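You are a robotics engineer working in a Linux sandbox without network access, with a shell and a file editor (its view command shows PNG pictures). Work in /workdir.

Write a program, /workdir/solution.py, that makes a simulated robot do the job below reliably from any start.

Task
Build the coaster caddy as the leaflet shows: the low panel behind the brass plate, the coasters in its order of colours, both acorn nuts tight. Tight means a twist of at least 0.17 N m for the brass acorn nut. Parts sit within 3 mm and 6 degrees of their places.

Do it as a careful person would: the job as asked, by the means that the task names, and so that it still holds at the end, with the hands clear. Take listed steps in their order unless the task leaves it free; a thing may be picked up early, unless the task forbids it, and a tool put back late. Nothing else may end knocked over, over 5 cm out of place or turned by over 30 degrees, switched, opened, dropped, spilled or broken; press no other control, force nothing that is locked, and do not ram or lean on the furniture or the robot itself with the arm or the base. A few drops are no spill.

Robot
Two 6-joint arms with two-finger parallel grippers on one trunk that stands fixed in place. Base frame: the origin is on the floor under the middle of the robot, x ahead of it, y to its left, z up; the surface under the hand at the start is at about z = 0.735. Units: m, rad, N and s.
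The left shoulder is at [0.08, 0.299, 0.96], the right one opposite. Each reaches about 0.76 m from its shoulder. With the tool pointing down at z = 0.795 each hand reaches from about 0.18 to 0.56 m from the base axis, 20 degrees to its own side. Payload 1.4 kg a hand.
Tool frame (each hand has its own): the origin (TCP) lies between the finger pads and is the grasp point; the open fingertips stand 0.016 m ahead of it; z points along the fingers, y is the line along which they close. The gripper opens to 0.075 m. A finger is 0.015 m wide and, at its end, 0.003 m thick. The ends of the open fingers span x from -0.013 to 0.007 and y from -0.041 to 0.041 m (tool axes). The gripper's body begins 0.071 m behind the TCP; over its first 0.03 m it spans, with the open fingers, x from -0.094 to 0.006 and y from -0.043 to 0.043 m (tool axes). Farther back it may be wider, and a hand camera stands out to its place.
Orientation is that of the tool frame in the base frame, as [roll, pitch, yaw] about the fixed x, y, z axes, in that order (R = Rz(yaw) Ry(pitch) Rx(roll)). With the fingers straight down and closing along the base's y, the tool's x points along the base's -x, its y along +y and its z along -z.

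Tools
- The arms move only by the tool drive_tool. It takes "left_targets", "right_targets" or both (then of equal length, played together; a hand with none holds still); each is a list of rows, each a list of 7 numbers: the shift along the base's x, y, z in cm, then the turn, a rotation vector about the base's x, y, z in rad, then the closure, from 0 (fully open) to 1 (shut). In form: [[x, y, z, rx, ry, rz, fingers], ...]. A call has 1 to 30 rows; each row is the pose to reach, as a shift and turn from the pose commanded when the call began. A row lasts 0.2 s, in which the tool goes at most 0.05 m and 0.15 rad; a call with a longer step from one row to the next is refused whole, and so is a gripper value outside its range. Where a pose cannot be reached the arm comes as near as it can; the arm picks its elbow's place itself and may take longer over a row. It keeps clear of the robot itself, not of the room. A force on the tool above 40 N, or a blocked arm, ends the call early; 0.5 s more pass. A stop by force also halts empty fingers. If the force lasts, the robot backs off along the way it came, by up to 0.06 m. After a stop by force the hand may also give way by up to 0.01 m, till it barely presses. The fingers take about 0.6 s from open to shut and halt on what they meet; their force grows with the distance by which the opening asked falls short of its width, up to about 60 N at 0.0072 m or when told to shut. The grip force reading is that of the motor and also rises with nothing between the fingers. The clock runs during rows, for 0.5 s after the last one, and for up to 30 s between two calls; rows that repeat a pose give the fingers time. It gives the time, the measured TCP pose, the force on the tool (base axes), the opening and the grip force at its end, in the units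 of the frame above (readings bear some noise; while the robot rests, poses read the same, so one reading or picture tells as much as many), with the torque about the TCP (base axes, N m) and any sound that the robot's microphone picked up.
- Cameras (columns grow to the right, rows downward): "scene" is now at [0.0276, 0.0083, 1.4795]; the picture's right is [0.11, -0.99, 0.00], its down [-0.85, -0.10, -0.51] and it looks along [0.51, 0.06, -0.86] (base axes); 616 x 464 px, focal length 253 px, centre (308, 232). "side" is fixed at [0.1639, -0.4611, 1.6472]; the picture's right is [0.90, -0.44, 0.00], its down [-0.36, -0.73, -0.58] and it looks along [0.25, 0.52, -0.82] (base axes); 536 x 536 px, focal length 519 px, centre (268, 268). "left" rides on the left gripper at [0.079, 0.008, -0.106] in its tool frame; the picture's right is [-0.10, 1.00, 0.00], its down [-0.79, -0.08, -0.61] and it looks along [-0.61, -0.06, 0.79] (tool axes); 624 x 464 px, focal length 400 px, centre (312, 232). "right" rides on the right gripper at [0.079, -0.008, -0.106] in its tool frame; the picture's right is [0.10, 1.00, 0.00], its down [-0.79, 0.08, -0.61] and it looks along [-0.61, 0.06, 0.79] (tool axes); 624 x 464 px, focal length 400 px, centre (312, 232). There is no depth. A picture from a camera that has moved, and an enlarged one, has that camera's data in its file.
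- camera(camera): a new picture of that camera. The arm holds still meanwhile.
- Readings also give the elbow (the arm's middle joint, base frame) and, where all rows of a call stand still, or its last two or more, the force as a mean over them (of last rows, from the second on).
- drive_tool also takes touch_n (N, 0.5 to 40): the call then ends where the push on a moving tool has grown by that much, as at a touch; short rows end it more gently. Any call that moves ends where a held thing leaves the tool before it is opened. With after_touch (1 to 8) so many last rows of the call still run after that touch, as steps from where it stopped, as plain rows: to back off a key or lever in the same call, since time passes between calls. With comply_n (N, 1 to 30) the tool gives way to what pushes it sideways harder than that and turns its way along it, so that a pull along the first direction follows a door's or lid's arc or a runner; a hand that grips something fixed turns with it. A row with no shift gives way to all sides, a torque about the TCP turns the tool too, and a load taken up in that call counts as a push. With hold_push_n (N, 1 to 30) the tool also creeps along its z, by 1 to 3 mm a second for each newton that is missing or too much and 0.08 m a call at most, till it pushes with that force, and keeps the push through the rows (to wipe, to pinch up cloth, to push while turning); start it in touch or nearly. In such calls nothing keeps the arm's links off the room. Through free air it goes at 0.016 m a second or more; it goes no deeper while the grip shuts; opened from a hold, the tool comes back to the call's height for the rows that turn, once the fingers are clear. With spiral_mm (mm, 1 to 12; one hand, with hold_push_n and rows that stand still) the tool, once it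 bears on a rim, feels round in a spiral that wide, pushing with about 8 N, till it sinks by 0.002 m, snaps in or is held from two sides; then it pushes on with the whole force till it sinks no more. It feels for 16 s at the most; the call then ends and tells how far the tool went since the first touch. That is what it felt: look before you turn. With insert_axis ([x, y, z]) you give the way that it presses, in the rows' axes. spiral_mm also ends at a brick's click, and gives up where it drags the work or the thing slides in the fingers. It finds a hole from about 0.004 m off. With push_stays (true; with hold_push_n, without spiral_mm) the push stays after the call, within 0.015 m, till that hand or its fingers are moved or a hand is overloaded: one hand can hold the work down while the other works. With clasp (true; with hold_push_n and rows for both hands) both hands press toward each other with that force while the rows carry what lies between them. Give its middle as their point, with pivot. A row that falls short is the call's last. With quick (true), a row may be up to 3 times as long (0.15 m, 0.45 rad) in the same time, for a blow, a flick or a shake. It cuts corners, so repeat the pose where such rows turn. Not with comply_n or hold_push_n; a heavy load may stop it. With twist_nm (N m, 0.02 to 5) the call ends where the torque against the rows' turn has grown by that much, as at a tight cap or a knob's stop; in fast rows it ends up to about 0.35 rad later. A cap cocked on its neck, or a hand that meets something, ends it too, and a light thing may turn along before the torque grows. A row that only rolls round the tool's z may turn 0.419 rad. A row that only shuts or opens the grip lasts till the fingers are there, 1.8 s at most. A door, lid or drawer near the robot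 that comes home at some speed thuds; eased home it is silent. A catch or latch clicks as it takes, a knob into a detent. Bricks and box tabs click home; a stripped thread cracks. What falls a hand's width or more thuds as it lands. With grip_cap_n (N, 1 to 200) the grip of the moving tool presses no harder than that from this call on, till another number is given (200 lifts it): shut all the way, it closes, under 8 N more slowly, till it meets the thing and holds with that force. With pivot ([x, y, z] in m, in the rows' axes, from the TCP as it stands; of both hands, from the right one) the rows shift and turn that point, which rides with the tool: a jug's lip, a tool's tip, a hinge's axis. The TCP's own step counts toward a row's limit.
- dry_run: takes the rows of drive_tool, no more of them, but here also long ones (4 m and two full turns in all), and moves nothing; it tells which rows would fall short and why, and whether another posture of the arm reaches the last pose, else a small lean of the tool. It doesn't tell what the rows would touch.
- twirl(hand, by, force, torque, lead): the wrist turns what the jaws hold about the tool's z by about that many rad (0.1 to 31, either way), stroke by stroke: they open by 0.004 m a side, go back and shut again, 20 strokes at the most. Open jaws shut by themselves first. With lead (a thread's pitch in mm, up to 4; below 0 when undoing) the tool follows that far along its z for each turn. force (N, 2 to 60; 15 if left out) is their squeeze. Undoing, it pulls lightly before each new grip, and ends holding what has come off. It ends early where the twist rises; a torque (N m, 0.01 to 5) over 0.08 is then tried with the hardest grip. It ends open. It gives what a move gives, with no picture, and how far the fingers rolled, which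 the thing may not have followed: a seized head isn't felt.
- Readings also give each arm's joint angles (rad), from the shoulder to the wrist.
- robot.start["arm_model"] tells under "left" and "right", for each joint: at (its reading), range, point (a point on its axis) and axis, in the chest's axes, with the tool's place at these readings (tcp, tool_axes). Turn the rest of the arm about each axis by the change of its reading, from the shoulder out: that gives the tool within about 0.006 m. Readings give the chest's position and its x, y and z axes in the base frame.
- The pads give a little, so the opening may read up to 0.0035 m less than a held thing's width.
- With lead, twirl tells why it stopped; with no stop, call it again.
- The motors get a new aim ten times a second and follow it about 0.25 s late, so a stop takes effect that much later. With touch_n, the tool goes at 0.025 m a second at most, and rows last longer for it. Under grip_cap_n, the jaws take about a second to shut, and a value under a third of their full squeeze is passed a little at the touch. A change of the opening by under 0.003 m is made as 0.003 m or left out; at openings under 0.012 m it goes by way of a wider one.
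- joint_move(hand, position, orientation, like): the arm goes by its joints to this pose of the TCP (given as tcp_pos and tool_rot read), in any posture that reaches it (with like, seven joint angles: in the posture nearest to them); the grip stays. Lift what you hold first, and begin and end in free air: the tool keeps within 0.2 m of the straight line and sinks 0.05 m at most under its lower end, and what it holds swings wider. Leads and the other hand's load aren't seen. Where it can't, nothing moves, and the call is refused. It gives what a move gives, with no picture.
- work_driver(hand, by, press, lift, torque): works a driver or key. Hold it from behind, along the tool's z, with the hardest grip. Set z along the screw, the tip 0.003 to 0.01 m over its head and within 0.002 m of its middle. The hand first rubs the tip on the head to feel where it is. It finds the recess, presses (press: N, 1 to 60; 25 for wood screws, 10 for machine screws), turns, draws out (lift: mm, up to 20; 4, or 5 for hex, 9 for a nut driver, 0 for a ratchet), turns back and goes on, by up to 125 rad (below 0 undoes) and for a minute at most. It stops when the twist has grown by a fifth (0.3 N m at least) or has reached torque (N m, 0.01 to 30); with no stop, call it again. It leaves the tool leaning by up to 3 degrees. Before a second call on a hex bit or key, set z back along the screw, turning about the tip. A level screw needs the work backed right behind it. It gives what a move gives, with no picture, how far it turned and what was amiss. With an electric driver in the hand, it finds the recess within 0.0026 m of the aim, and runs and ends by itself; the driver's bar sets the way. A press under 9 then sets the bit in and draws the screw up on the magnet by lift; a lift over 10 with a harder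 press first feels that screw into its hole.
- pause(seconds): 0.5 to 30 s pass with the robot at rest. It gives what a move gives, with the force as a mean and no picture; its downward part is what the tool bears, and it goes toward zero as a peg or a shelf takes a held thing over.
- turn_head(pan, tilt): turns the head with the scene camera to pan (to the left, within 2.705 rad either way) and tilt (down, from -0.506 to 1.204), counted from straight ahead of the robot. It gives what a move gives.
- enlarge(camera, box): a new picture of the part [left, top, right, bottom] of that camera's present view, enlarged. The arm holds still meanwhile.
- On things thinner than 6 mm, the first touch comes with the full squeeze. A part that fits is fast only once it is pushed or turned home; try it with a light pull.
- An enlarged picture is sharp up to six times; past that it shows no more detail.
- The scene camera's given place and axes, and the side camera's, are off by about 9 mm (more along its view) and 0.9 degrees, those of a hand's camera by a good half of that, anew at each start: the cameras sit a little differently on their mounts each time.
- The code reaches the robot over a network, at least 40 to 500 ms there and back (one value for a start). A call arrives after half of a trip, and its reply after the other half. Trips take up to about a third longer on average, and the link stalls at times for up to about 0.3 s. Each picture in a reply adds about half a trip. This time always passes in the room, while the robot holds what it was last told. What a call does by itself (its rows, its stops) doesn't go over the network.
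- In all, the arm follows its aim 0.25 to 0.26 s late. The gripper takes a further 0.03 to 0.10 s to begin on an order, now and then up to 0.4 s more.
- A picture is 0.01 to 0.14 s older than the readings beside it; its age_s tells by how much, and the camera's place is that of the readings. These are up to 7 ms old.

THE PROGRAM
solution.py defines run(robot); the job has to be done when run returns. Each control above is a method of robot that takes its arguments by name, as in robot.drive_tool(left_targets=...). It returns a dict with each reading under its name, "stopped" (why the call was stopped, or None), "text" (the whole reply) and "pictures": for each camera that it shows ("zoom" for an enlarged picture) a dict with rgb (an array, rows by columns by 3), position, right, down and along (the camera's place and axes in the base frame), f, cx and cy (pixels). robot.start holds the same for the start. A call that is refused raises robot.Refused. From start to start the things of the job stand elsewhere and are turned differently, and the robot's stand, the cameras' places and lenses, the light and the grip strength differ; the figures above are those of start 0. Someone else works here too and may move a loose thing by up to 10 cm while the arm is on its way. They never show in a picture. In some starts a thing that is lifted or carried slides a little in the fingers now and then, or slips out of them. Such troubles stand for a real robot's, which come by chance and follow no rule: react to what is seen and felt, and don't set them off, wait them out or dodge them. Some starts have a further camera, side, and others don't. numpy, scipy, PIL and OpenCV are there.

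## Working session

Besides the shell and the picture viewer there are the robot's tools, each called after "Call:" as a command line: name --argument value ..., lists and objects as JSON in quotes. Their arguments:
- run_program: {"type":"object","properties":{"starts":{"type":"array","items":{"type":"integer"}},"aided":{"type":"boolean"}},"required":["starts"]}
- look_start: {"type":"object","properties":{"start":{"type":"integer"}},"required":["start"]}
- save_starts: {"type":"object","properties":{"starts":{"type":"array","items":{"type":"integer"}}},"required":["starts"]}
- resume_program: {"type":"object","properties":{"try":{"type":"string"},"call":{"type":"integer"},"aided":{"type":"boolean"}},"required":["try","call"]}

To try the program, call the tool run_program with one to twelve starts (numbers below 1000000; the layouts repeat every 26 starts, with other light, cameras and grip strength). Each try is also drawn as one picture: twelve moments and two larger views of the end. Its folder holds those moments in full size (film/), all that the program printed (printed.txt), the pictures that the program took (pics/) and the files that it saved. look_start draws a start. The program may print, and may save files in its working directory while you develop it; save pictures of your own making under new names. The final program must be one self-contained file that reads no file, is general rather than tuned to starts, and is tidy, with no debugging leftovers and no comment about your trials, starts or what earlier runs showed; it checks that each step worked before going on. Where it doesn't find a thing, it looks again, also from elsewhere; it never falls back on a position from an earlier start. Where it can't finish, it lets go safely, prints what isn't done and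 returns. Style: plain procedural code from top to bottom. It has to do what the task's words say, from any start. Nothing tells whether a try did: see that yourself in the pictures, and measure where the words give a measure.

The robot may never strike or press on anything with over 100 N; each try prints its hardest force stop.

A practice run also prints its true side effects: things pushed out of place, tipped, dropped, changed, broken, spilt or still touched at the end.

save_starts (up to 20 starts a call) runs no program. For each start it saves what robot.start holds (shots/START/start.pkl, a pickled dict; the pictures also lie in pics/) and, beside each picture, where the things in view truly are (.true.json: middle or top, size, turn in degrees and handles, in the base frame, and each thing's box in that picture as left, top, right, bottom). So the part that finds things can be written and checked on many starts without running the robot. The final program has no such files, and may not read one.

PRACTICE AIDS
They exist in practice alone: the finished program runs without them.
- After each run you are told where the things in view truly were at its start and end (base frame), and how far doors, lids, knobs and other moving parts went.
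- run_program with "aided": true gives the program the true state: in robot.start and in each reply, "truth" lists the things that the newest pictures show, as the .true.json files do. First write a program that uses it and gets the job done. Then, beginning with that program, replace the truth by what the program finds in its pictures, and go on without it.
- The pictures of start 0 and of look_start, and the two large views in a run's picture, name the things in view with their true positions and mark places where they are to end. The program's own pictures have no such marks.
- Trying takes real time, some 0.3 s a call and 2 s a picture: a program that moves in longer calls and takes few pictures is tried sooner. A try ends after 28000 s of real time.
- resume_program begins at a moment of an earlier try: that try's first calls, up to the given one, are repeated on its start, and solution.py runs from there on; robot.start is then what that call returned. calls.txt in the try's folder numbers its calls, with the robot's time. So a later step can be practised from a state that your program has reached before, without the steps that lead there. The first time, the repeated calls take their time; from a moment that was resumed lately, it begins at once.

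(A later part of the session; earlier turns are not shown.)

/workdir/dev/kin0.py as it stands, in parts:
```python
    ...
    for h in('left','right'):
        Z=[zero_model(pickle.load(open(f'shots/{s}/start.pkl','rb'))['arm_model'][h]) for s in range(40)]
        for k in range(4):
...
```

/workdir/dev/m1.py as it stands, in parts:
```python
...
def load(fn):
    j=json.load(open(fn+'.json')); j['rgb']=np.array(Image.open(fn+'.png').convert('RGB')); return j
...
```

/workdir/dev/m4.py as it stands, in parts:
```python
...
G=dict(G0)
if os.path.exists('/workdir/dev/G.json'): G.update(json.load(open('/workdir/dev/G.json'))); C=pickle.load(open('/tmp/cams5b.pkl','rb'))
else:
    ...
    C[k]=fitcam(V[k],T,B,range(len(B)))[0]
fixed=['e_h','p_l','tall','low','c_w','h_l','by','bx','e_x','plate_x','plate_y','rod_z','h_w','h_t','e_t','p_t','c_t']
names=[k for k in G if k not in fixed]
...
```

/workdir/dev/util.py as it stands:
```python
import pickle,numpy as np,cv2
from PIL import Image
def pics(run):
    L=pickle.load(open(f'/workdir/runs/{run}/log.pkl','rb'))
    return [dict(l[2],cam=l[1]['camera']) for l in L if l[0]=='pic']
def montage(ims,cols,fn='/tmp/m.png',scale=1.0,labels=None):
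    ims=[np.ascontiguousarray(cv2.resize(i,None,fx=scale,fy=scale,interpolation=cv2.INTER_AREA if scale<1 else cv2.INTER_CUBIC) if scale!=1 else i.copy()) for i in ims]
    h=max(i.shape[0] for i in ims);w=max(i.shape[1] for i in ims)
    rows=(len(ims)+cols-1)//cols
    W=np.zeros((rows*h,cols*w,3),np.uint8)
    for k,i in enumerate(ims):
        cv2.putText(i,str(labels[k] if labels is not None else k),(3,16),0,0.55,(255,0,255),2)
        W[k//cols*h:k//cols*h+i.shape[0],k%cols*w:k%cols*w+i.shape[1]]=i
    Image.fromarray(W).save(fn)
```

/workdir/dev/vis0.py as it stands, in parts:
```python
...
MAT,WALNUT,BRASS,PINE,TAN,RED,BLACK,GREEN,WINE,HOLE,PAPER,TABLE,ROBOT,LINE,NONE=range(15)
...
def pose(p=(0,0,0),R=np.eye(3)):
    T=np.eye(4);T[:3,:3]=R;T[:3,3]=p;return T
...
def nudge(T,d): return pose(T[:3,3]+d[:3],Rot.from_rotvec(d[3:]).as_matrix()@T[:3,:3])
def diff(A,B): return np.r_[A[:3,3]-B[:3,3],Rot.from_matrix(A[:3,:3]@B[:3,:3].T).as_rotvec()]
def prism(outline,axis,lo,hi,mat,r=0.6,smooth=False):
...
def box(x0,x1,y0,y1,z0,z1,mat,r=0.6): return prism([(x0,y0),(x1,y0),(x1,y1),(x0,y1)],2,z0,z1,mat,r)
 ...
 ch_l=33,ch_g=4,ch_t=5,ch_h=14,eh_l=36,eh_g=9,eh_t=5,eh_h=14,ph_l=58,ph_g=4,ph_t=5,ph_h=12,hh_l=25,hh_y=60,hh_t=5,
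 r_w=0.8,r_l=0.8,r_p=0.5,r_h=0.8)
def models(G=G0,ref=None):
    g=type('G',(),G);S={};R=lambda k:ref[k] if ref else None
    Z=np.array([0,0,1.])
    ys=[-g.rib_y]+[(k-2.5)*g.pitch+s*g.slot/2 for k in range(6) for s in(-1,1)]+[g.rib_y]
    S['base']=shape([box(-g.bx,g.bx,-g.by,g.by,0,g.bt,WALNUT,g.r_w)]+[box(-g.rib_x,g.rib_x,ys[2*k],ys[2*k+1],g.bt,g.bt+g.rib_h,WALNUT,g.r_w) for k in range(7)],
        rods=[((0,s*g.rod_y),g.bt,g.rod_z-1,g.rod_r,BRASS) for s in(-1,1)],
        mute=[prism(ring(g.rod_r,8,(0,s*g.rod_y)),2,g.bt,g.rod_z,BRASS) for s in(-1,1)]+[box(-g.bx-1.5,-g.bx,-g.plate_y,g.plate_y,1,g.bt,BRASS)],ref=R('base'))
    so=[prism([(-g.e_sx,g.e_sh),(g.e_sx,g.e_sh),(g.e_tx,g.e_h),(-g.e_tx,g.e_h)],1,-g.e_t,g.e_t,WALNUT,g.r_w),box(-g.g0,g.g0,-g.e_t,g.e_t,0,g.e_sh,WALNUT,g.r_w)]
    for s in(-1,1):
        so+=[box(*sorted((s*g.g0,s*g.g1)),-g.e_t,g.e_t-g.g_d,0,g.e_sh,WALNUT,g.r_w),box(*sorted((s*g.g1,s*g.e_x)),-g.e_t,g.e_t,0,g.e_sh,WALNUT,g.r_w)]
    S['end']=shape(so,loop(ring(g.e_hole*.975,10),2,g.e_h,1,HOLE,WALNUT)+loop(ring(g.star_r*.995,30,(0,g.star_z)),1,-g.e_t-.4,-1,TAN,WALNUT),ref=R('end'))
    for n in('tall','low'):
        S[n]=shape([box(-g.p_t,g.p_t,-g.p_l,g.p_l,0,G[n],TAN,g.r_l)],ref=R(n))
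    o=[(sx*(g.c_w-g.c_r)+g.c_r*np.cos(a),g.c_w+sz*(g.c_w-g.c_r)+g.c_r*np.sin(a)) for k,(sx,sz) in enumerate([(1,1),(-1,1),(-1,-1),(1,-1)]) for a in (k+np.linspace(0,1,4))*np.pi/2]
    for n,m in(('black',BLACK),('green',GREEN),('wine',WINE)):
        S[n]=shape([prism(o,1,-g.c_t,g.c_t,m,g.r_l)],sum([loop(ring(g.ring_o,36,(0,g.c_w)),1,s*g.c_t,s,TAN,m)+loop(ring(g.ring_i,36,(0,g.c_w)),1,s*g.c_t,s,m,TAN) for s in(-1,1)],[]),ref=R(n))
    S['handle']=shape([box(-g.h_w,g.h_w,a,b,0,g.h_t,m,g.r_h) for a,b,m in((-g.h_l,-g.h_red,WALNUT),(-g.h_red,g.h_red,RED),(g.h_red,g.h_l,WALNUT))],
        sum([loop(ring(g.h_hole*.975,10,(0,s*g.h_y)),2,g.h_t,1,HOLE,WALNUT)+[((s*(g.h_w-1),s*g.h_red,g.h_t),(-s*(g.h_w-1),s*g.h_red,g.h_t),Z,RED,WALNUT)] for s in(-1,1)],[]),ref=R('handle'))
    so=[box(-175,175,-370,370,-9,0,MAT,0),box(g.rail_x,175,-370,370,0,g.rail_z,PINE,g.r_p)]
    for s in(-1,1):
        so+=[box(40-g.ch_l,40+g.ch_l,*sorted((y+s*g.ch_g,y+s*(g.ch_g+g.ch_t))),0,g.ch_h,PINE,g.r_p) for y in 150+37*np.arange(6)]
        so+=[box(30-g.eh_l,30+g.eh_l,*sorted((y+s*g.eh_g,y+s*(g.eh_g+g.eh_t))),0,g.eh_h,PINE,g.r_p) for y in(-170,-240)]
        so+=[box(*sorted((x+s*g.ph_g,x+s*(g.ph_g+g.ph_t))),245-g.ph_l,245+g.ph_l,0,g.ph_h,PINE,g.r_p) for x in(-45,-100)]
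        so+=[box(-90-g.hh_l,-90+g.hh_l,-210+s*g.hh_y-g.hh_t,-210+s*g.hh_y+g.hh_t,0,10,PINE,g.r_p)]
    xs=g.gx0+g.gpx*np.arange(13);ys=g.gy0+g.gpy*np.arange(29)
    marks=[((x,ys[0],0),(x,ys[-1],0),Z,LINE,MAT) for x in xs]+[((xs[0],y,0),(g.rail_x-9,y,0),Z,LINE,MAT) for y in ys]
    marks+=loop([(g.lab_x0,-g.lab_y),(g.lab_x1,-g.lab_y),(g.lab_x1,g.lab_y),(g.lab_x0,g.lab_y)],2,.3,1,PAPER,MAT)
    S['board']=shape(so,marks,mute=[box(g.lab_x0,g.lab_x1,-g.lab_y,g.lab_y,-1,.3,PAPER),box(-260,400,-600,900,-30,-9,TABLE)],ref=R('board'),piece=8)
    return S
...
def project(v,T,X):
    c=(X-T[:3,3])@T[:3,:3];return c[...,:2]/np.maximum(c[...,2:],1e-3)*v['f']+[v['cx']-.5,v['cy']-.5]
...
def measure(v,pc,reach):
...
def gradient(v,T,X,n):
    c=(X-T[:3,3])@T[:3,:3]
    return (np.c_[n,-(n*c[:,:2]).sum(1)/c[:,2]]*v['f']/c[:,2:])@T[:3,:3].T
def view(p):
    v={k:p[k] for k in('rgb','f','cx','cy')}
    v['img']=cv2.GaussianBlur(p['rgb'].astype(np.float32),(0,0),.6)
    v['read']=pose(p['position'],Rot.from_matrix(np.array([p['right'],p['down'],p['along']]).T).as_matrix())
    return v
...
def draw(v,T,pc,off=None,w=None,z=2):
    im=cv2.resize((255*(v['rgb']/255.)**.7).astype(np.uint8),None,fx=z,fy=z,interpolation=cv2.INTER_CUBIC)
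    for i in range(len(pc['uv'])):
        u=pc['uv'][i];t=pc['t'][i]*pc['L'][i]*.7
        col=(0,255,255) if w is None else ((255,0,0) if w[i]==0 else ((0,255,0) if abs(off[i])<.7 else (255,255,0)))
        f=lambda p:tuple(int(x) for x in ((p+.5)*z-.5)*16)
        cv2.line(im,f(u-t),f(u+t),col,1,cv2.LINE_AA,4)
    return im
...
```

View /tmp/m.png

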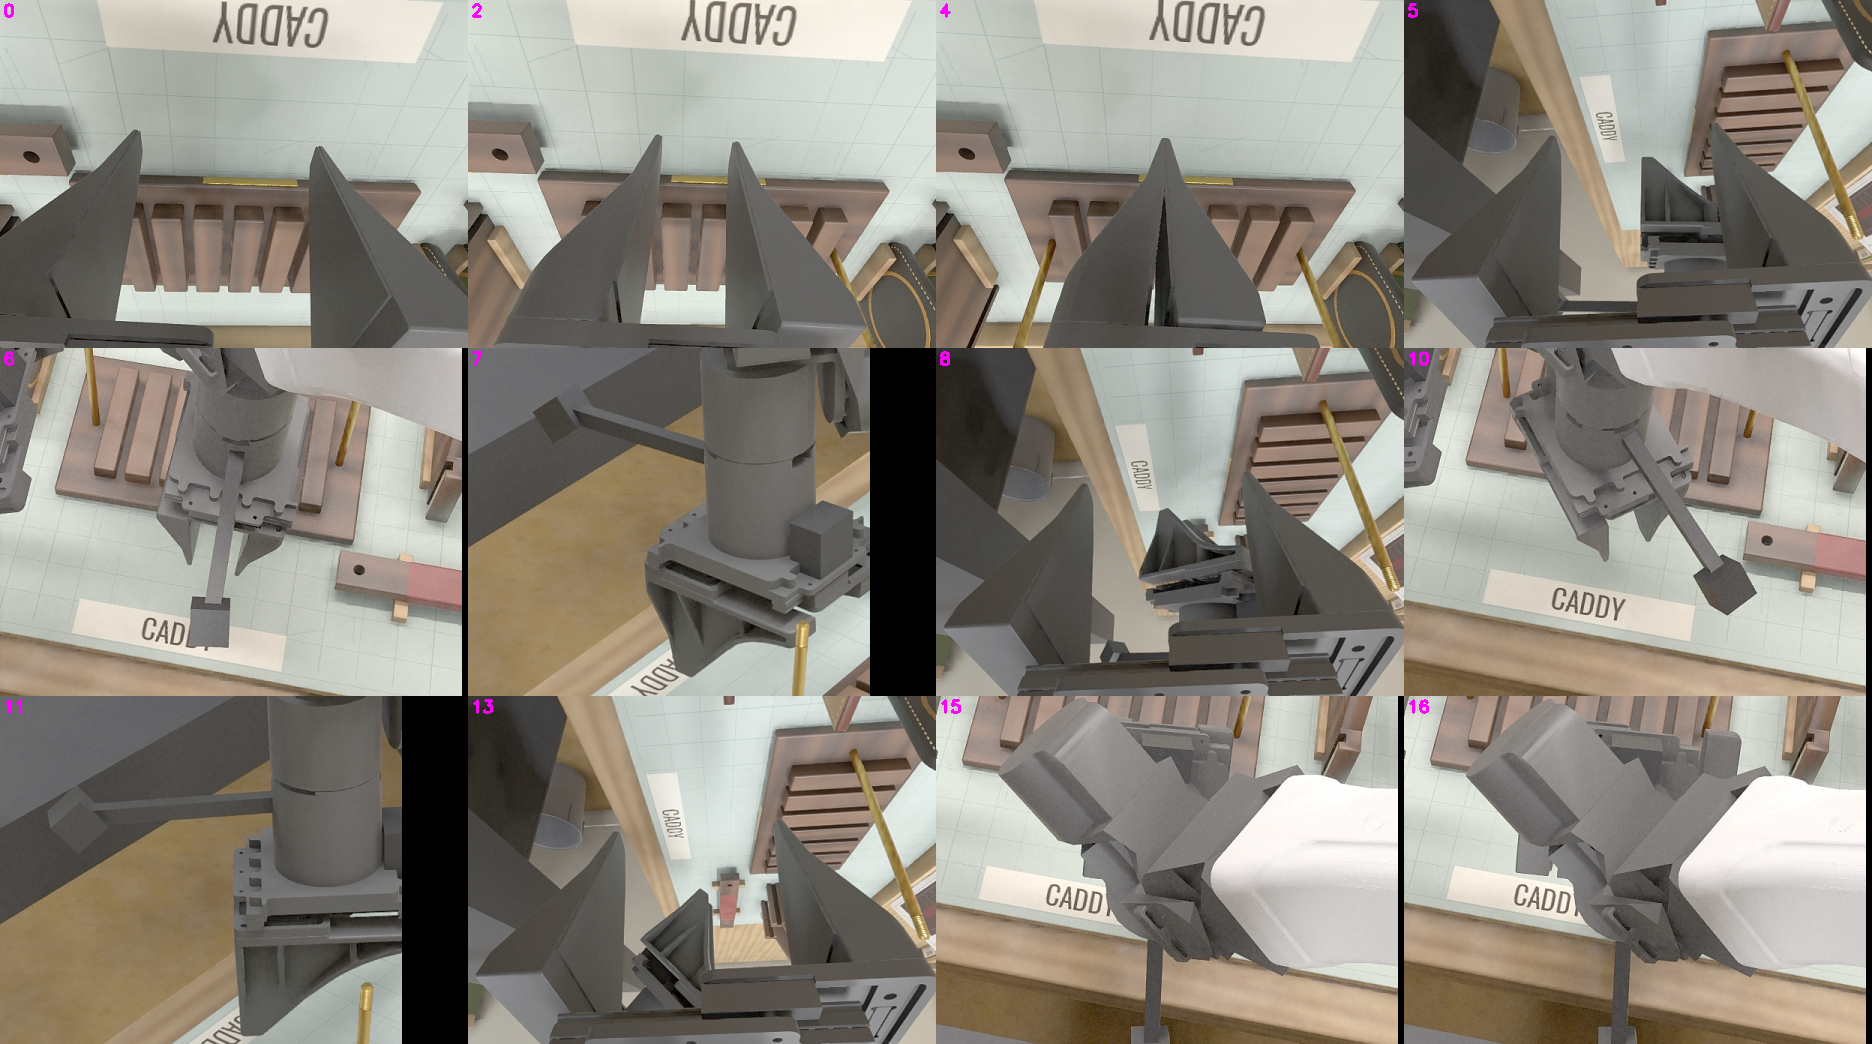

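```bash
cd /workdir; cat > dev/m7.py <<'E'
import sys;sys.path.insert(0,'/workdir/dev')
from util import *
from vis0 import *
np.set_printoptions(precision=1,suppress=True,linewidth=200)
P=pics('006_start1')
M=pose(np.array([79.78,-7.88,-106.58])/1000+np.array([-7.4,3.57,10.85])/1000,Rot.from_rotvec(np.radians([.14,-.08,.03])).as_matrix()@Rot.from_matrix(np.array([[0.0974, 0.9953, -0.0003], [-0.7869, 0.0768, -0.6123], [-0.6094, 0.0598, 0.7906]]).T).as_matrix())
gaps=[75,52.5,30,7.5,0]
us=np.arange(-.9,.9,.0005)
for ph in list(np.arange(30.5,38,1))+list(np.arange(38,66,3)):
    a=np.radians(ph);out=[]
    for k in range(5):
        v=view(P[k]);X=M[:3,3]+np.c_[np.full_like(us,-np.sin(a)),us,np.full_like(us,np.cos(a))]
        uv=project(v,M,X).astype(np.float32)
        I=cv2.remap(v['img'],uv[None],None,cv2.INTER_LINEAR,borderValue=(255,255,255))[0]
        dark=(I[:,0]<.5*(I[:,0].min()+130))&(I[:,0]-I[:,2]<12)
        dark=cv2.morphologyEx(dark[None].astype(np.uint8),cv2.MORPH_OPEN,np.ones((1,7)))[0]
        dark=cv2.morphologyEx(dark[None],cv2.MORPH_CLOSE,np.ones((1,25)))[0]
        e=np.flatnonzero(np.diff(np.r_[0,dark,0]));out.append(us[np.minimum(e,len(us)-1)])
    txt=f'{ph} '+str([len(o) for o in out])
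    for nm,j,s in(('Lout',0,-1),('Lin',1,-1),('Rin',-2,1),('Rout',-1,1)):
        ks=[k for k in range(5) if len(out[k])==4 or (len(out[k])==2 and k>=3 and 'out' in nm)]
        ks=[k for k in ks if ph<50 or k>0 or 'in' in nm]
        if len(ks)<2:continue
        c=np.polyfit([s*gaps[k]/2 for k in ks],[out[k][j] for k in ks],1);rho=1/c[0];y=c[1]*rho+M[1,3]*1000
        txt+=f' {nm} x{M[0,3]*1000-rho*np.sin(a):.1f} y{y:.1f} z{M[2,3]*1000+rho*np.cos(a):.1f} |'
    print(txt)
E
python3 dev/m7.py;python3 -c "
import sys;sys.path.insert(0,'dev')
from util import *
P=pics('006_start1')
g=lambda a:(255*np.clip(a/130.,0,1)**0.7).astype(np.uint8)
montage([g(P[0]['rgb'][160:290,100:230]),g(P[2]['rgb'][170:300,230:360]),g(P[4]['rgb'][170:300,240:370]),g(P[5]['rgb'][195:325,300:430]),g(P[13]['rgb'][245:375,215:345]),cv2.resize(g(P[11]['rgb'][190:490,290:536]),None,fx=.43,fy=.43)],3,scale=3.5)
"
```

```text
30.5 [2, 2, 2, 2, 2] Lout x27533609785713048.0 y37784649625065832.0 z-46742793875120928.0 | Rout x-151.5 y-216.1 z284.4 |
31.5 [8, 6, 6, 8, 4]
32.5 [6, 6, 6, 6, 4]
33.5 [6, 6, 8, 8, 6]
34.5 [6, 6, 6, 6, 4]
35.5 [6, 6, 6, 6, 4]
36.5 [10, 10, 10, 8, 8]
37.5 [10, 12, 10, 10, 14]
38 [14, 6, 8, 10, 4]
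41 [6, 4, 4, 10, 4] Lout x10.2 y-9.1 z-24.2 | Lin x16.4 y6.2 z-31.3 | Rin x97.8 y-34.3 z-125.0 | Rout x106.8 y-45.8 z-135.3 |
44 [8, 10, 8, 6, 8]
47 [20, 16, 12, 10, 8]
50 [8, 10, 12, 12, 8]
53 [6, 12, 10, 10, 6]
56 [6, 6, 8, 8, 6]
59 [4, 6, 12, 10, 8]
62 [4, 6, 10, 12, 12]
65 [4, 8, 8, 8, 10]
```

View /tmp/m.png

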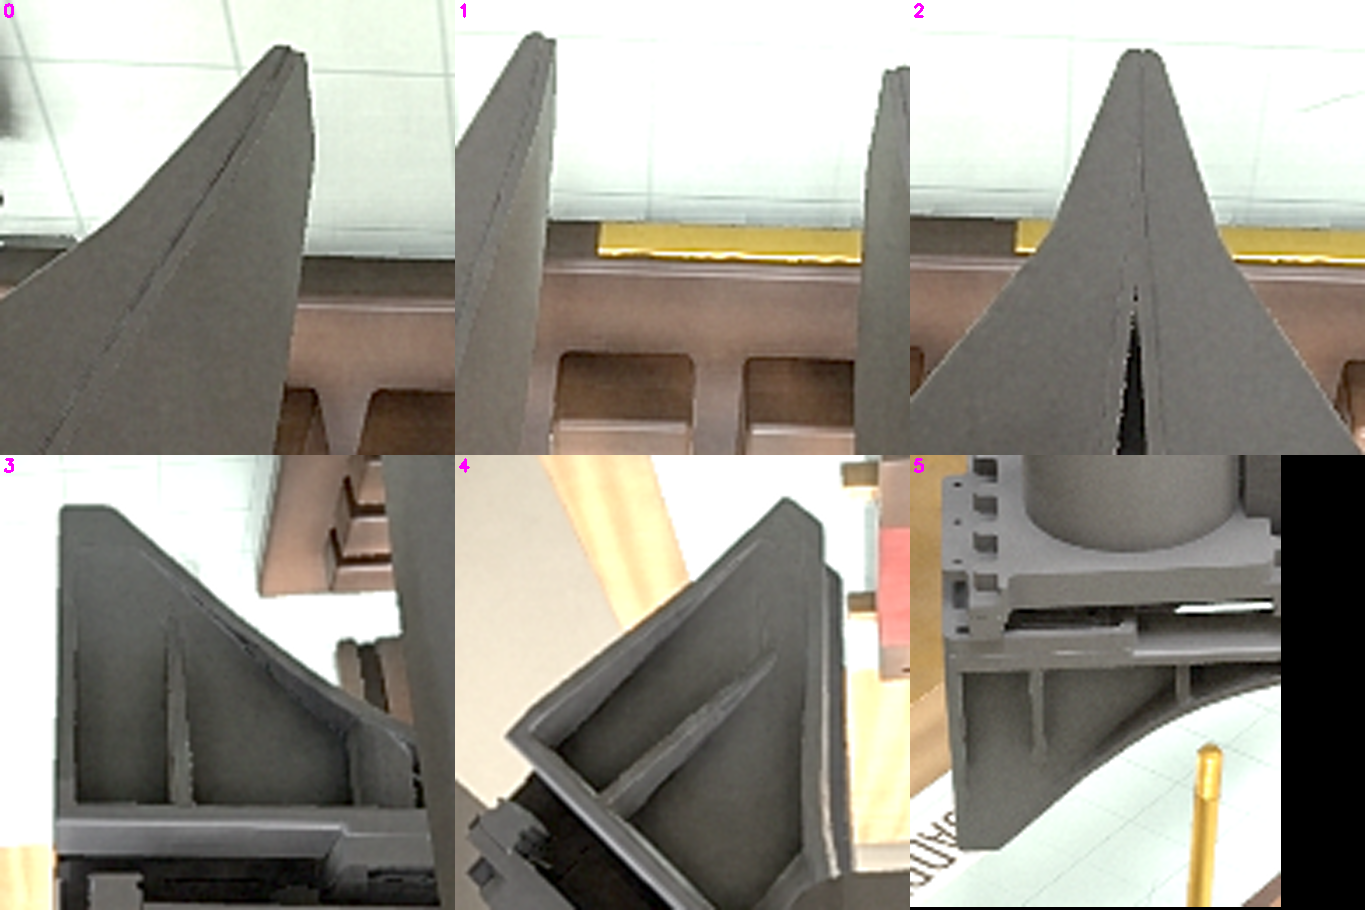

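```bash
cd /workdir; cat > dev/m8.py <<'E'
import sys;sys.path.insert(0,'/workdir/dev')
from util import *
from vis0 import *
import json
np.set_printoptions(precision=2,suppress=True,linewidth=200)
# finger curves, mm: outer near edge (x,y,z) and inner far edge
Z=np.array([16,5,-8,-15,-22,-30,-40,-50.])
par=np.r_[[6]*8,[2.5,4.5,7,8.5,11,14,17,19.5],[-7,-16,-25,-30,-36,-43,-55,-75],[0,0,0,0,.5,1,1,1],16].astype(float)
def curves(par):
    z=Z.copy();z[0]=par[-1]
    return np.c_[par[:8],par[8:16],z]/1000,np.c_[par[16:24],par[24:32],z]/1000
def pts(par,gap,ext):
    o,i=curves(par);n=np.c_[o[:,0],i[:,1],o[:,2]];A=[];B=[];N=[]
    def seg(a,b,out,k,s):
        for t in range(k):
            p=a+(b-a)*(t+.5)/k;A.append((p+[0,gap/2,0])*[1,s,1]);B.append((b-a)/k/2*[1,s,1]);N.append(np.array(out)*[1,s,1])
    for s in((1,-1) if not ext else (ext,)):
        for k in range(7):
            if not ext:
                seg(o[k],o[k+1],[0,1,0],4,s)
                if gap>.025 and k<5: seg(i[k],i[k+1],[0,-1,0],4,s)
            else:
                seg(n[k],n[k+1],[1,0,0],2,s);seg(i[k],i[k+1],[-1,0,0],2,s)
        if ext: seg(n[0],i[0],[0,0,1],2,s)
        else:
            seg(o[0],n[0],[0,0,1],1,s)
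            if gap>.025:seg(n[0],i[0],[0,-1,0],3,s)
    return np.array(A),np.array(B),np.array(N)
NOM={'right':pose([.0793,-.0077,-.1060],Rot.from_matrix(np.array([[0.0974, 0.9953, 0], [-0.7869, 0.0768, -0.6123], [-0.6094, 0.0598, 0.7906]]).T).as_matrix())}
F=np.diag([1,-1,1,1.]);NOM['left']=F@NOM['right']@np.diag([-1,1,1,1.])
def mk(v,T,X,H,N):
    uv=project(v,T,X);t=project(v,T,X+H)-uv;L=np.linalg.norm(t,axis=1);t/=L[:,None];n=np.c_[t[:,1],-t[:,0]];n*=np.sign(((project(v,T,X+N*1e-3)-uv)*n).sum(1))[:,None]
    return dict(X=X,uv=uv,t=t,n=n,L=np.clip(L,1,9),step=np.tile([1.,.9,.7],(len(X),1)),con=np.full(len(X),.8),kind=np.zeros(len(X),int))
obs=[];cams=[];nom=[]
P=pics('006_start1')
cams.append(nudge(NOM['right'],np.r_[-.007,.0035,.0105,0,0,0]));nom.append((cams[0].copy(),[.002,.01]))
for k,g in enumerate([.075,.0527,.030,.0078,0]):obs.append((view(P[k]),0,g,0,4.))
for s in range(2,40):
    st=pickle.load(open(f'shots/{s}/start.pkl','rb'))
    for h in('left','right'):
        v=view(st['pictures'][h]);X,H,N=pts(par,.075,0);rng=np.random.default_rng(0)
        # coarse: translation search on dark/bright contrast
        g=np.log(v['img'].mean(2)+10);best=None
        Ts=np.array([(x,y,z) for x in np.arange(-18,19,2) for y in np.arange(-14,15,1.) for z in np.arange(-18,19,2)])/1000
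        pc=mk(v,NOM[h],X,H,N);uv=project(v,NOM[h],X[None]-Ts[:,None]);gb=cv2.GaussianBlur(g,(0,0),2)
        f=lambda u:cv2.remap(gb,u.astype(np.float32),None,cv2.INTER_LINEAR,borderMode=cv2.BORDER_REPLICATE)
        sc=np.clip(f(uv+4*pc['n'])-f(uv-4*pc['n']),-.3,.8).mean(1)
        cams.append(nudge(NOM[h],np.r_[Ts[sc.argmax()],0,0,0]));nom.append((NOM[h],[.005,.007]));obs.append((v,len(cams)-1,.075,0,1.))
for it,reach in enumerate((8,8,6,6,4,4,3,3,2,2,2,2)):
    ng=len(par);n=ng+6*len(cams);Hh=np.zeros((n,n));b=np.zeros(n);res=[];ims=[]
    for v,ci,gap,ext,wt in obs:
        T=cams[ci];X,H,N=pts(par,gap,ext);pc=mk(v,T,X,H,N);off,w=measure(v,pc,reach)
        w=w*((pc['uv']>5)&(pc['uv']<[618,420])).all(1)*wt
        g=gradient(v,T,X,pc['n']);J=np.zeros((len(X),n));J[:,ng+6*ci:ng+6*ci+6]=-np.c_[g,np.cross(X-T[:3,3],g)]
        if it==0 or 1:
            key=(it,gap,ext)
            if key not in globals().setdefault('cache',{}): cache[key]=np.array([(pts(par+np.eye(ng)[j]*.01,gap,ext)[0]-X)/.01 for j in range(ng)])
            J[:,:ng]=(cache[key]*g).sum(2).T
        c=max(.5,reach/3);ww=w/(1+(off/c)**2)/c**2
        Hh+=J.T@(J*ww[:,None]);b+=J.T@(ww*off);res.append(np.median(abs(off[w>0])))
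        if reach==2 and len(ims)<9:ims.append(draw(v,T,pc,off,w,1)[150:])
    for ci,(T0,sg) in enumerate(nom):
        L=1/np.repeat(sg,3)**2;s=slice(ng+6*ci,ng+6*ci+6);Hh[s,s]+=np.diag(L);b[s]-=L*diff(cams[ci],T0)
    Hh[:ng,:ng]+=np.eye(ng)*.3
    # straight near edge
    for j in range(7):
        e=np.zeros(n);e[j]=1;e[j+1]=-1;Hh+=np.outer(e,e)*30;b-=e*30*(par[j]-par[j+1])
    d=np.linalg.solve(Hh,b);par+=d[:ng]
    for ci in range(len(cams)):cams[ci]=nudge(cams[ci],d[ng+6*ci:ng+6*ci+6])
    print(it,np.median(res),np.max(res))
print(par[:32].reshape(4,8),par[32]);D=np.array([diff(c,n[0]) for c,n in zip(cams,nom)])*np.repeat([1000,57.3],3)
print(D[0],'\n',D[1::2].mean(0),D[2::2].mean(0),D[1:].std(0),abs(D[1:]).max(0))
montage([ims[k] for k in(0,2,4,5,6,8)],3)
E
python3 dev/m8.py
```

```text
0 1.3681644424567223 3.1865086072941855
1 0.2544775858804763 2.2837585387674038
2 0.16438885655527516 2.353668122436805
3 0.1288989795975723 2.531745343572335
4 0.12772009433116713 2.65188111224428
5 0.09969065587560563 2.9520123800498634
6 0.09547001475246322 3.050717708558468
7 0.08661190784241352 3.213958980646445
8 0.08213488853739839 0.34762836135680464
9 0.07028848744991602 1.3281899761658247
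10 0.06895178380377556 1.4399329328758235
11 0.06809816810817598 0.25797460502579117
[[  5.42   5.47   5.46   5.81   5.96   5.98   5.97   5.86]
 [  2.91   4.31   6.6    7.72  10.52  13.87  18.09  22.4 ]
 [ -5.13 -13.38 -23.88 -30.49 -36.56 -44.1  -55.   -75.  ]
 [  0.09   0.19   0.39   0.94   1.29   1.86   1.     1.  ]] 12.836690639218231
[-0.47 -0.28 -1.75  0.19 -0.17 -0.16] 
 [ 0.3  -0.55 -2.04  0.02  0.02  0.  ] [-0.25 -0.28 -2.32  0.02 -0.06  0.01] [4.42 3.13 5.71 0.27 0.31 0.26] [10.67  7.25 14.01  0.57  0.73  0.55]
```

View /tmp/m.png

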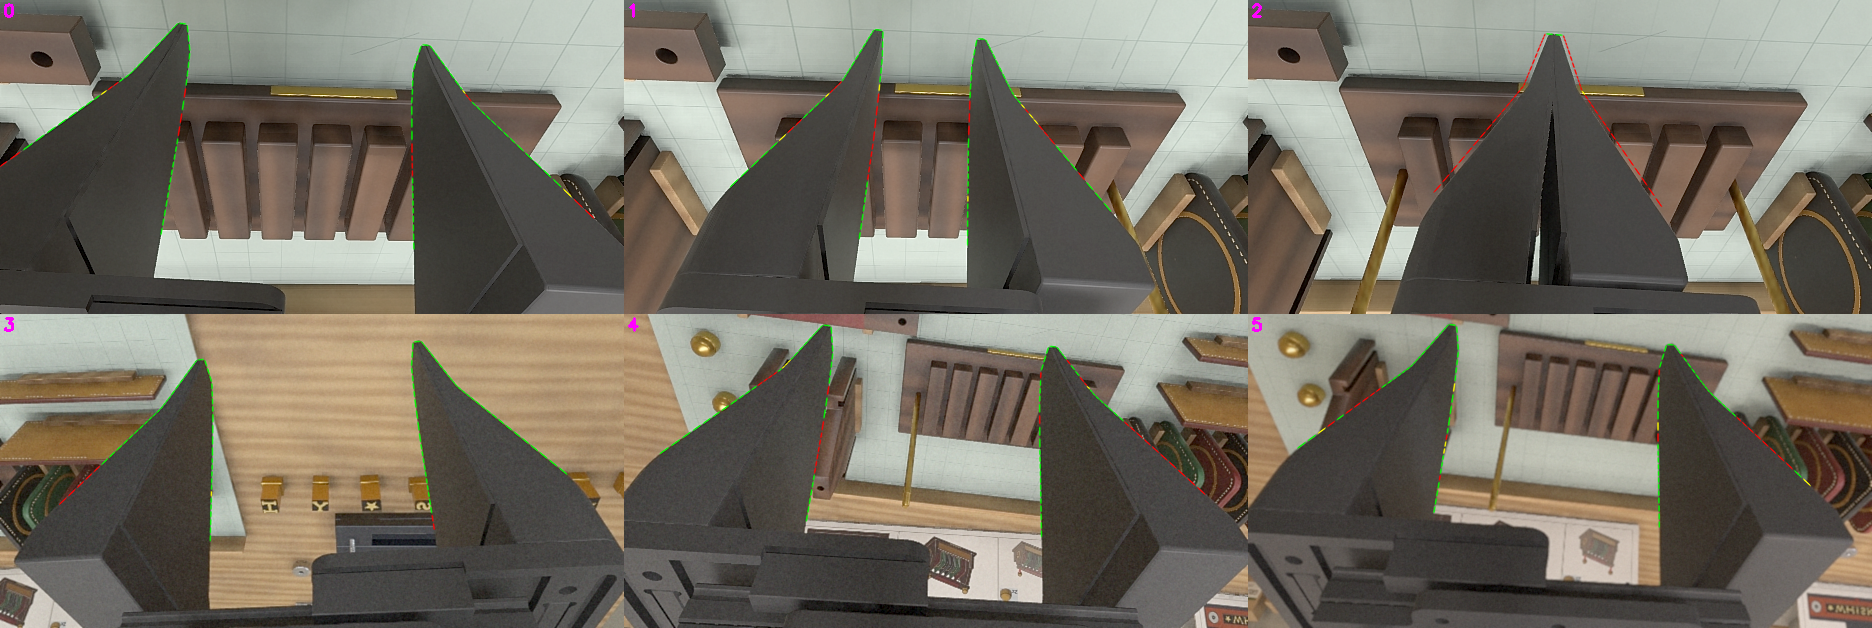

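```bash
cd /workdir; python3 - <<'E'
import re,json
s=open('dev/vis0.py').read()
s=s.replace("0,g.bt,WALNUT,g.r_w)]","0,g.bt,WALNUT,g.r_b)]").replace("g.bt+g.rib_h,WALNUT,g.r_w)","g.bt+g.rib_h,WALNUT,g.r_r)").replace("r_w=0.8,","r_w=0.8,r_b=1,r_r=1,r_c=1,r_t=1,")
s=s.replace("prism(o,1,-g.c_t,g.c_t,m,g.r_l)","prism(o,1,-g.c_t,g.c_t,m,g.r_c)").replace("1,-g.e_t,g.e_t,WALNUT,g.r_w),box(-g.g0","1,-g.e_t,g.e_t,WALNUT,g.r_t),box(-g.g0")
open('dev/vis0.py','w').write(s)
G=json.load(open('dev/G.json'));G.update(r_w=.8,lab_x0=-170,lab_x1=-141);json.dump(G,open('dev/G.json','w'))
E
sed -i "s/'e_t','p_t','c_t'\]/'e_t','p_t','c_t','gpx']/" dev/m4.py; python3 dev/m4.py "(6,4,3,2,2,2,2,2)" | tail -2
```

```text
7 [0.1  0.19] lens [-0.02 -0.1  -0.03 -0.12]
{'bt': 9.97, 'rib_h': 13.52, 'rib_x': 45.54, 'pitch': 25.98, 'slot': 7.52, 'rib_y': 84.51, 'rod_y': 93.39, 'rod_r': 2.89, 'e_sh': 66.07, 'e_sx': 43.49, 'e_tx': 16.21, 'g0': 47.34, 'g1': 53.9, 'g_d': 4.57, 'e_hole': 3.58, 'star_r': 26.41, 'star_z': 48.05, 'c_r': 13.07, 'ring_o': 34.38, 'ring_i': 30.77, 'h_red': 58.7, 'h_hole': 4.07, 'h_y': 93.41, 'gx0': -167.49, 'gy0': -353.85, 'gpy': 25.41, 'lab_x0': -170.0, 'lab_x1': -141.0, 'lab_y': 75.0, 'rail_x': 168.69, 'rail_z': 23.76, 'ch_l': 34.64, 'ch_g': 4.09, 'ch_t': 5.33, 'ch_h': 15.55, 'eh_l': 34.78, 'eh_g': 9.03, 'eh_t': 5.58, 'eh_h': 13.54, 'ph_l': 59.6, 'ph_g': 4.34, 'ph_t': 5.22, 'ph_h': 11.26, 'hh_l': 24.78, 'hh_y': 60.02, 'hh_t': 4.75, 'r_w': 1.36, 'r_b': 2.0, 'r_r': 0.05, 'r_c': 0.92, 'r_t': 2.0, 'r_l': 1.23, 'r_p': 0.05, 'r_h': 0.45}
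```

```bash
cd /workdir; ls -la . dev runs; cat dev/kin.py; cat dev/G.json
```

```text
.:
total 40
drwxr-xr-x  7 agent agent 4096 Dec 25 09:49 .
drwxr-xr-x 22 root  root  4096 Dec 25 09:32 ..
drwxr-xr-x  3 agent agent 4096 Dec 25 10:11 dev
drwxr-xr-x  2 agent agent 4096 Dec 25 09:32 pics
drwxr-xr-x  6 agent agent 4096 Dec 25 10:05 runs
drwxr-xr-x 42 agent agent 4096 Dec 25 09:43 shots
-rw-r--r--  1 agent agent 1463 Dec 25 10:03 solution.py
drwxr-xr-x  3 agent agent 4096 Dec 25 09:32 start0
-rw-r--r--  1 agent agent  870 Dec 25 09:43 summ.py
-rw-r--r--  1 agent agent  759 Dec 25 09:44 summ2.py

dev:
total 84
drwxr-xr-x 3 agent agent  4096 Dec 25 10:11 .
drwxr-xr-x 7 agent agent  4096 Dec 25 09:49 ..
-rw-r--r-- 1 agent agent  1635 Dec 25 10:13 G.json
drwxr-xr-x 2 agent agent  4096 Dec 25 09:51 __pycache__
-rw-r--r-- 1 agent agent  1962 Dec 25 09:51 ctl0.py
-rw-r--r-- 1 agent agent  2580 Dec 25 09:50 kin.py
-rw-r--r-- 1 agent agent  1427 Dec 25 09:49 kin0.py
-rw-r--r-- 1 agent agent   957 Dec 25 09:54 m1.py
-rw-r--r-- 1 agent agent  1168 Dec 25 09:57 m2.py
-rw-r--r-- 1 agent agent   826 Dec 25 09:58 m3.py
-rw-r--r-- 1 agent agent  2940 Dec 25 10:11 m4.py
-rw-r--r-- 1 agent agent  1197 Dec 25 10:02 m5.py
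-rw-r--r-- 1 agent agent  2310 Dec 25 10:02 m6.py
-rw-r--r-- 1 agent agent  1665 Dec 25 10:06 m7.py
-rw-r--r-- 1 agent agent  4457 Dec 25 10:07 m8.py
-rw-r--r-- 1 agent agent   800 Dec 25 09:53 util.py
-rw-r--r-- 1 agent agent 15489 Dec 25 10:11 vis0.py

runs:
total 24
drwxr-xr-x 6 agent agent 4096 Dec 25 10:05 .
drwxr-xr-x 7 agent agent 4096 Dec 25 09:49 ..
drwxr-xr-x 4 agent agent 4096 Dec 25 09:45 003_start1
drwxr-xr-x 4 agent agent 4096 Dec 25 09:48 004_start1
drwxr-xr-x 4 agent agent 4096 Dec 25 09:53 005_start1
drwxr-xr-x 4 agent agent 4096 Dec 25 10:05 006_start1
import numpy as np
from scipy.spatial.transform import Rotation as Rot
LO=np.array([-2.58309,-1.53589,0.03491,-1.53589,0.03491,-2.05949]);HI=np.array([3.01942,2.05949,3.05433,1.53589,3.10669,2.05949])
def model(h):
    s=1 if h=='left' else -1
    P=np.array([[.06,.3*s,-.0409],[.08,.3*s,0],[.08,.3*s,.264],[.02,.3*s,.509],[.02,.3*s,.583],[.02,.3*s,.583]])+[0,0,.96]
    A=np.array([[0,0,-s],[0,1,0],[0,1,0],[0,1,0],[-s,0,0],[0,1,0]],float)
    t=np.array([.064,.1337*s,.583+.96]); R=np.array([[1,0,0],[0,0,-s],[0,s,0]],float)
    return P,A,t,R
def fk(h,q):
    P,A,t,R=model(h)
    for i in range(5,-1,-1):
        M=Rot.from_rotvec(q[i]*A[i]).as_matrix(); t=P[i]+M@(t-P[i]); R=M@R
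    return t,R
L1=.264;L2=np.hypot(.06,.245);B2=np.arctan2(-.06,.245)
def ik(h,p,R):
    s=1 if h=='left' else -1
    W=np.array(p)-.1663*R[:,2]-.044*R[:,0]-[.06,.3*s,.96]
    az=np.arctan2(W[1],W[0]); c,n=np.cos(az),np.sin(az)
    Ra=np.array([[c,n,0],[-n,c,0],[0,0,1]])@R
    z=Ra[:,2]
    th=np.arctan2(z[0],z[2])%(2*np.pi)
    q6=np.arccos(np.clip(-s*z[1],-1,1))
    r=np.hypot(W[0],W[1])-.02-.074*np.sin(th); hh=W[2]-.074*np.cos(th)
    d=np.hypot(r,hh)
    ce=(d*d-L1*L1-L2*L2)/(2*L1*L2)
    if abs(ce)>1: return None
    e=np.arccos(ce)
    q2=np.arctan2(r,hh)-np.arctan2(L2*np.sin(e),L1+L2*np.cos(e))
    q3=e-B2; q4=th-q2-q3
    q=np.array([-s*az,q2,q3,q4,q6,0])
    _,R0=fk(h,q)
    M=R0.T@R
    q[5]=-s*np.arctan2(M[1,0],M[0,0])
    return q
def margin(h,p,R):
    q=ik(h,p,R)
    if q is None: return -9
    m=np.minimum(q-LO,HI-q); m[2]=q[2]+B2-0.15
    return m.min()
D0=np.diag([-1.,1,-1])
def down(yaw=0,pitch=0,roll=0):
    # pitch>0: fingers point forward (tool plane), yaw about vertical
    return Rot.from_euler('ZYX',[yaw,-pitch,roll],degrees=True).as_matrix()@D0
if __name__=='__main__':
    np.set_printoptions(precision=3,suppress=True,linewidth=200)
    print(ik('right',[0.4274,-0.1834,0.9814],Rot.from_euler('xyz',[3.141,0.007,-3.138]).as_matrix()))
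    print(ik('left',[0.2254,0.4996,0.9657],Rot.from_euler('xyz',[3.133,-0.002,-3.138]).as_matrix()))
    print('max radial reach from shoulder axis (straight ahead), rows z, cols pitch')
    for yaw in (0,45,90):
      print('yaw',yaw)
      for z in (0.76,0.8,0.85,0.9,0.93,0.96,1.0,1.03):
        row=[]
        for pit in (0,5,10,15,20,30,45,60,80):
            R=Rot.from_euler('y',-pit,degrees=True).as_matrix()@down(yaw)
            ok=[r for r in np.arange(0.2,0.8,0.005) if margin('right',[.06+r,-.3,z],R)>0.02]
            row.append(f'{min(ok):.2f}-{max(ok):.3f}' if ok else '   -    ')
        print(z,row)
{"bt": 9.972002091239341, "bx": 62, "by": 112, "rib_h": 13.521528401052095, "rib_x": 45.539850805351264, "pitch": 25.98269926376161, "slot": 7.52200484674826, "rib_y": 84.51419610322242, "rod_y": 93.38995091681838, "rod_r": 2.888602144906063, "rod_z": 157, "plate_y": 30, "plate_x": 1.0, "e_t": 8, "e_x": 60, "e_sh": 66.07057352835864, "e_sx": 43.485825328991616, "e_tx": 16.21011172005886, "e_h": 125, "g0": 47.34053718493292, "g1": 53.89757754226918, "g_d": 4.565894713774541, "e_hole": 3.584093732562089, "star_r": 26.40940005926258, "star_z": 48.045790925527555, "p_l": 89.5, "p_t": 3, "tall": 64, "low": 36, "c_w": 45, "c_t": 3, "c_r": 13.074864245108502, "ring_o": 34.37568690112447, "ring_i": 30.768622553374147, "h_l": 108, "h_w": 13, "h_t": 12, "h_red": 58.69969944486659, "h_hole": 4.074124290813665, "h_y": 93.41174699555393, "gx0": -167.49227838944915, "gy0": -353.8519784228277, "gpx": 25.38911953762324, "gpy": 25.411573683783264, "lab_x0": -170.0, "lab_x1": -141.0, "lab_y": 75.0, "rail_x": 168.689719413713, "rail_z": 23.76480669797548, "ch_l": 34.6398061737789, "ch_g": 4.093139128984095, "ch_t": 5.334444135760032, "ch_h": 15.549008857893263, "eh_l": 34.77742748839426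, "eh_g": 9.031003925072032, "eh_t": 5.575946587217484, "eh_h": 13.536712239838751, "ph_l": 59.601654643200774, "ph_g": 4.337601172254141, "ph_t": 5.222496957707111, "ph_h": 11.260868546739196, "hh_l": 24.783900006576523, "hh_y": 60.01967486960608, "hh_t": 4.7545169652075545, "r_w": 1.3623593004049086, "r_b": 2.0, "r_r": 0.05, "r_c": 0.9158354834715903, "r_t": 1.9965743131201086, "r_l": 1.2347575863240492, "r_p": 0.05, "r_h": 0.4494019578803142}
```

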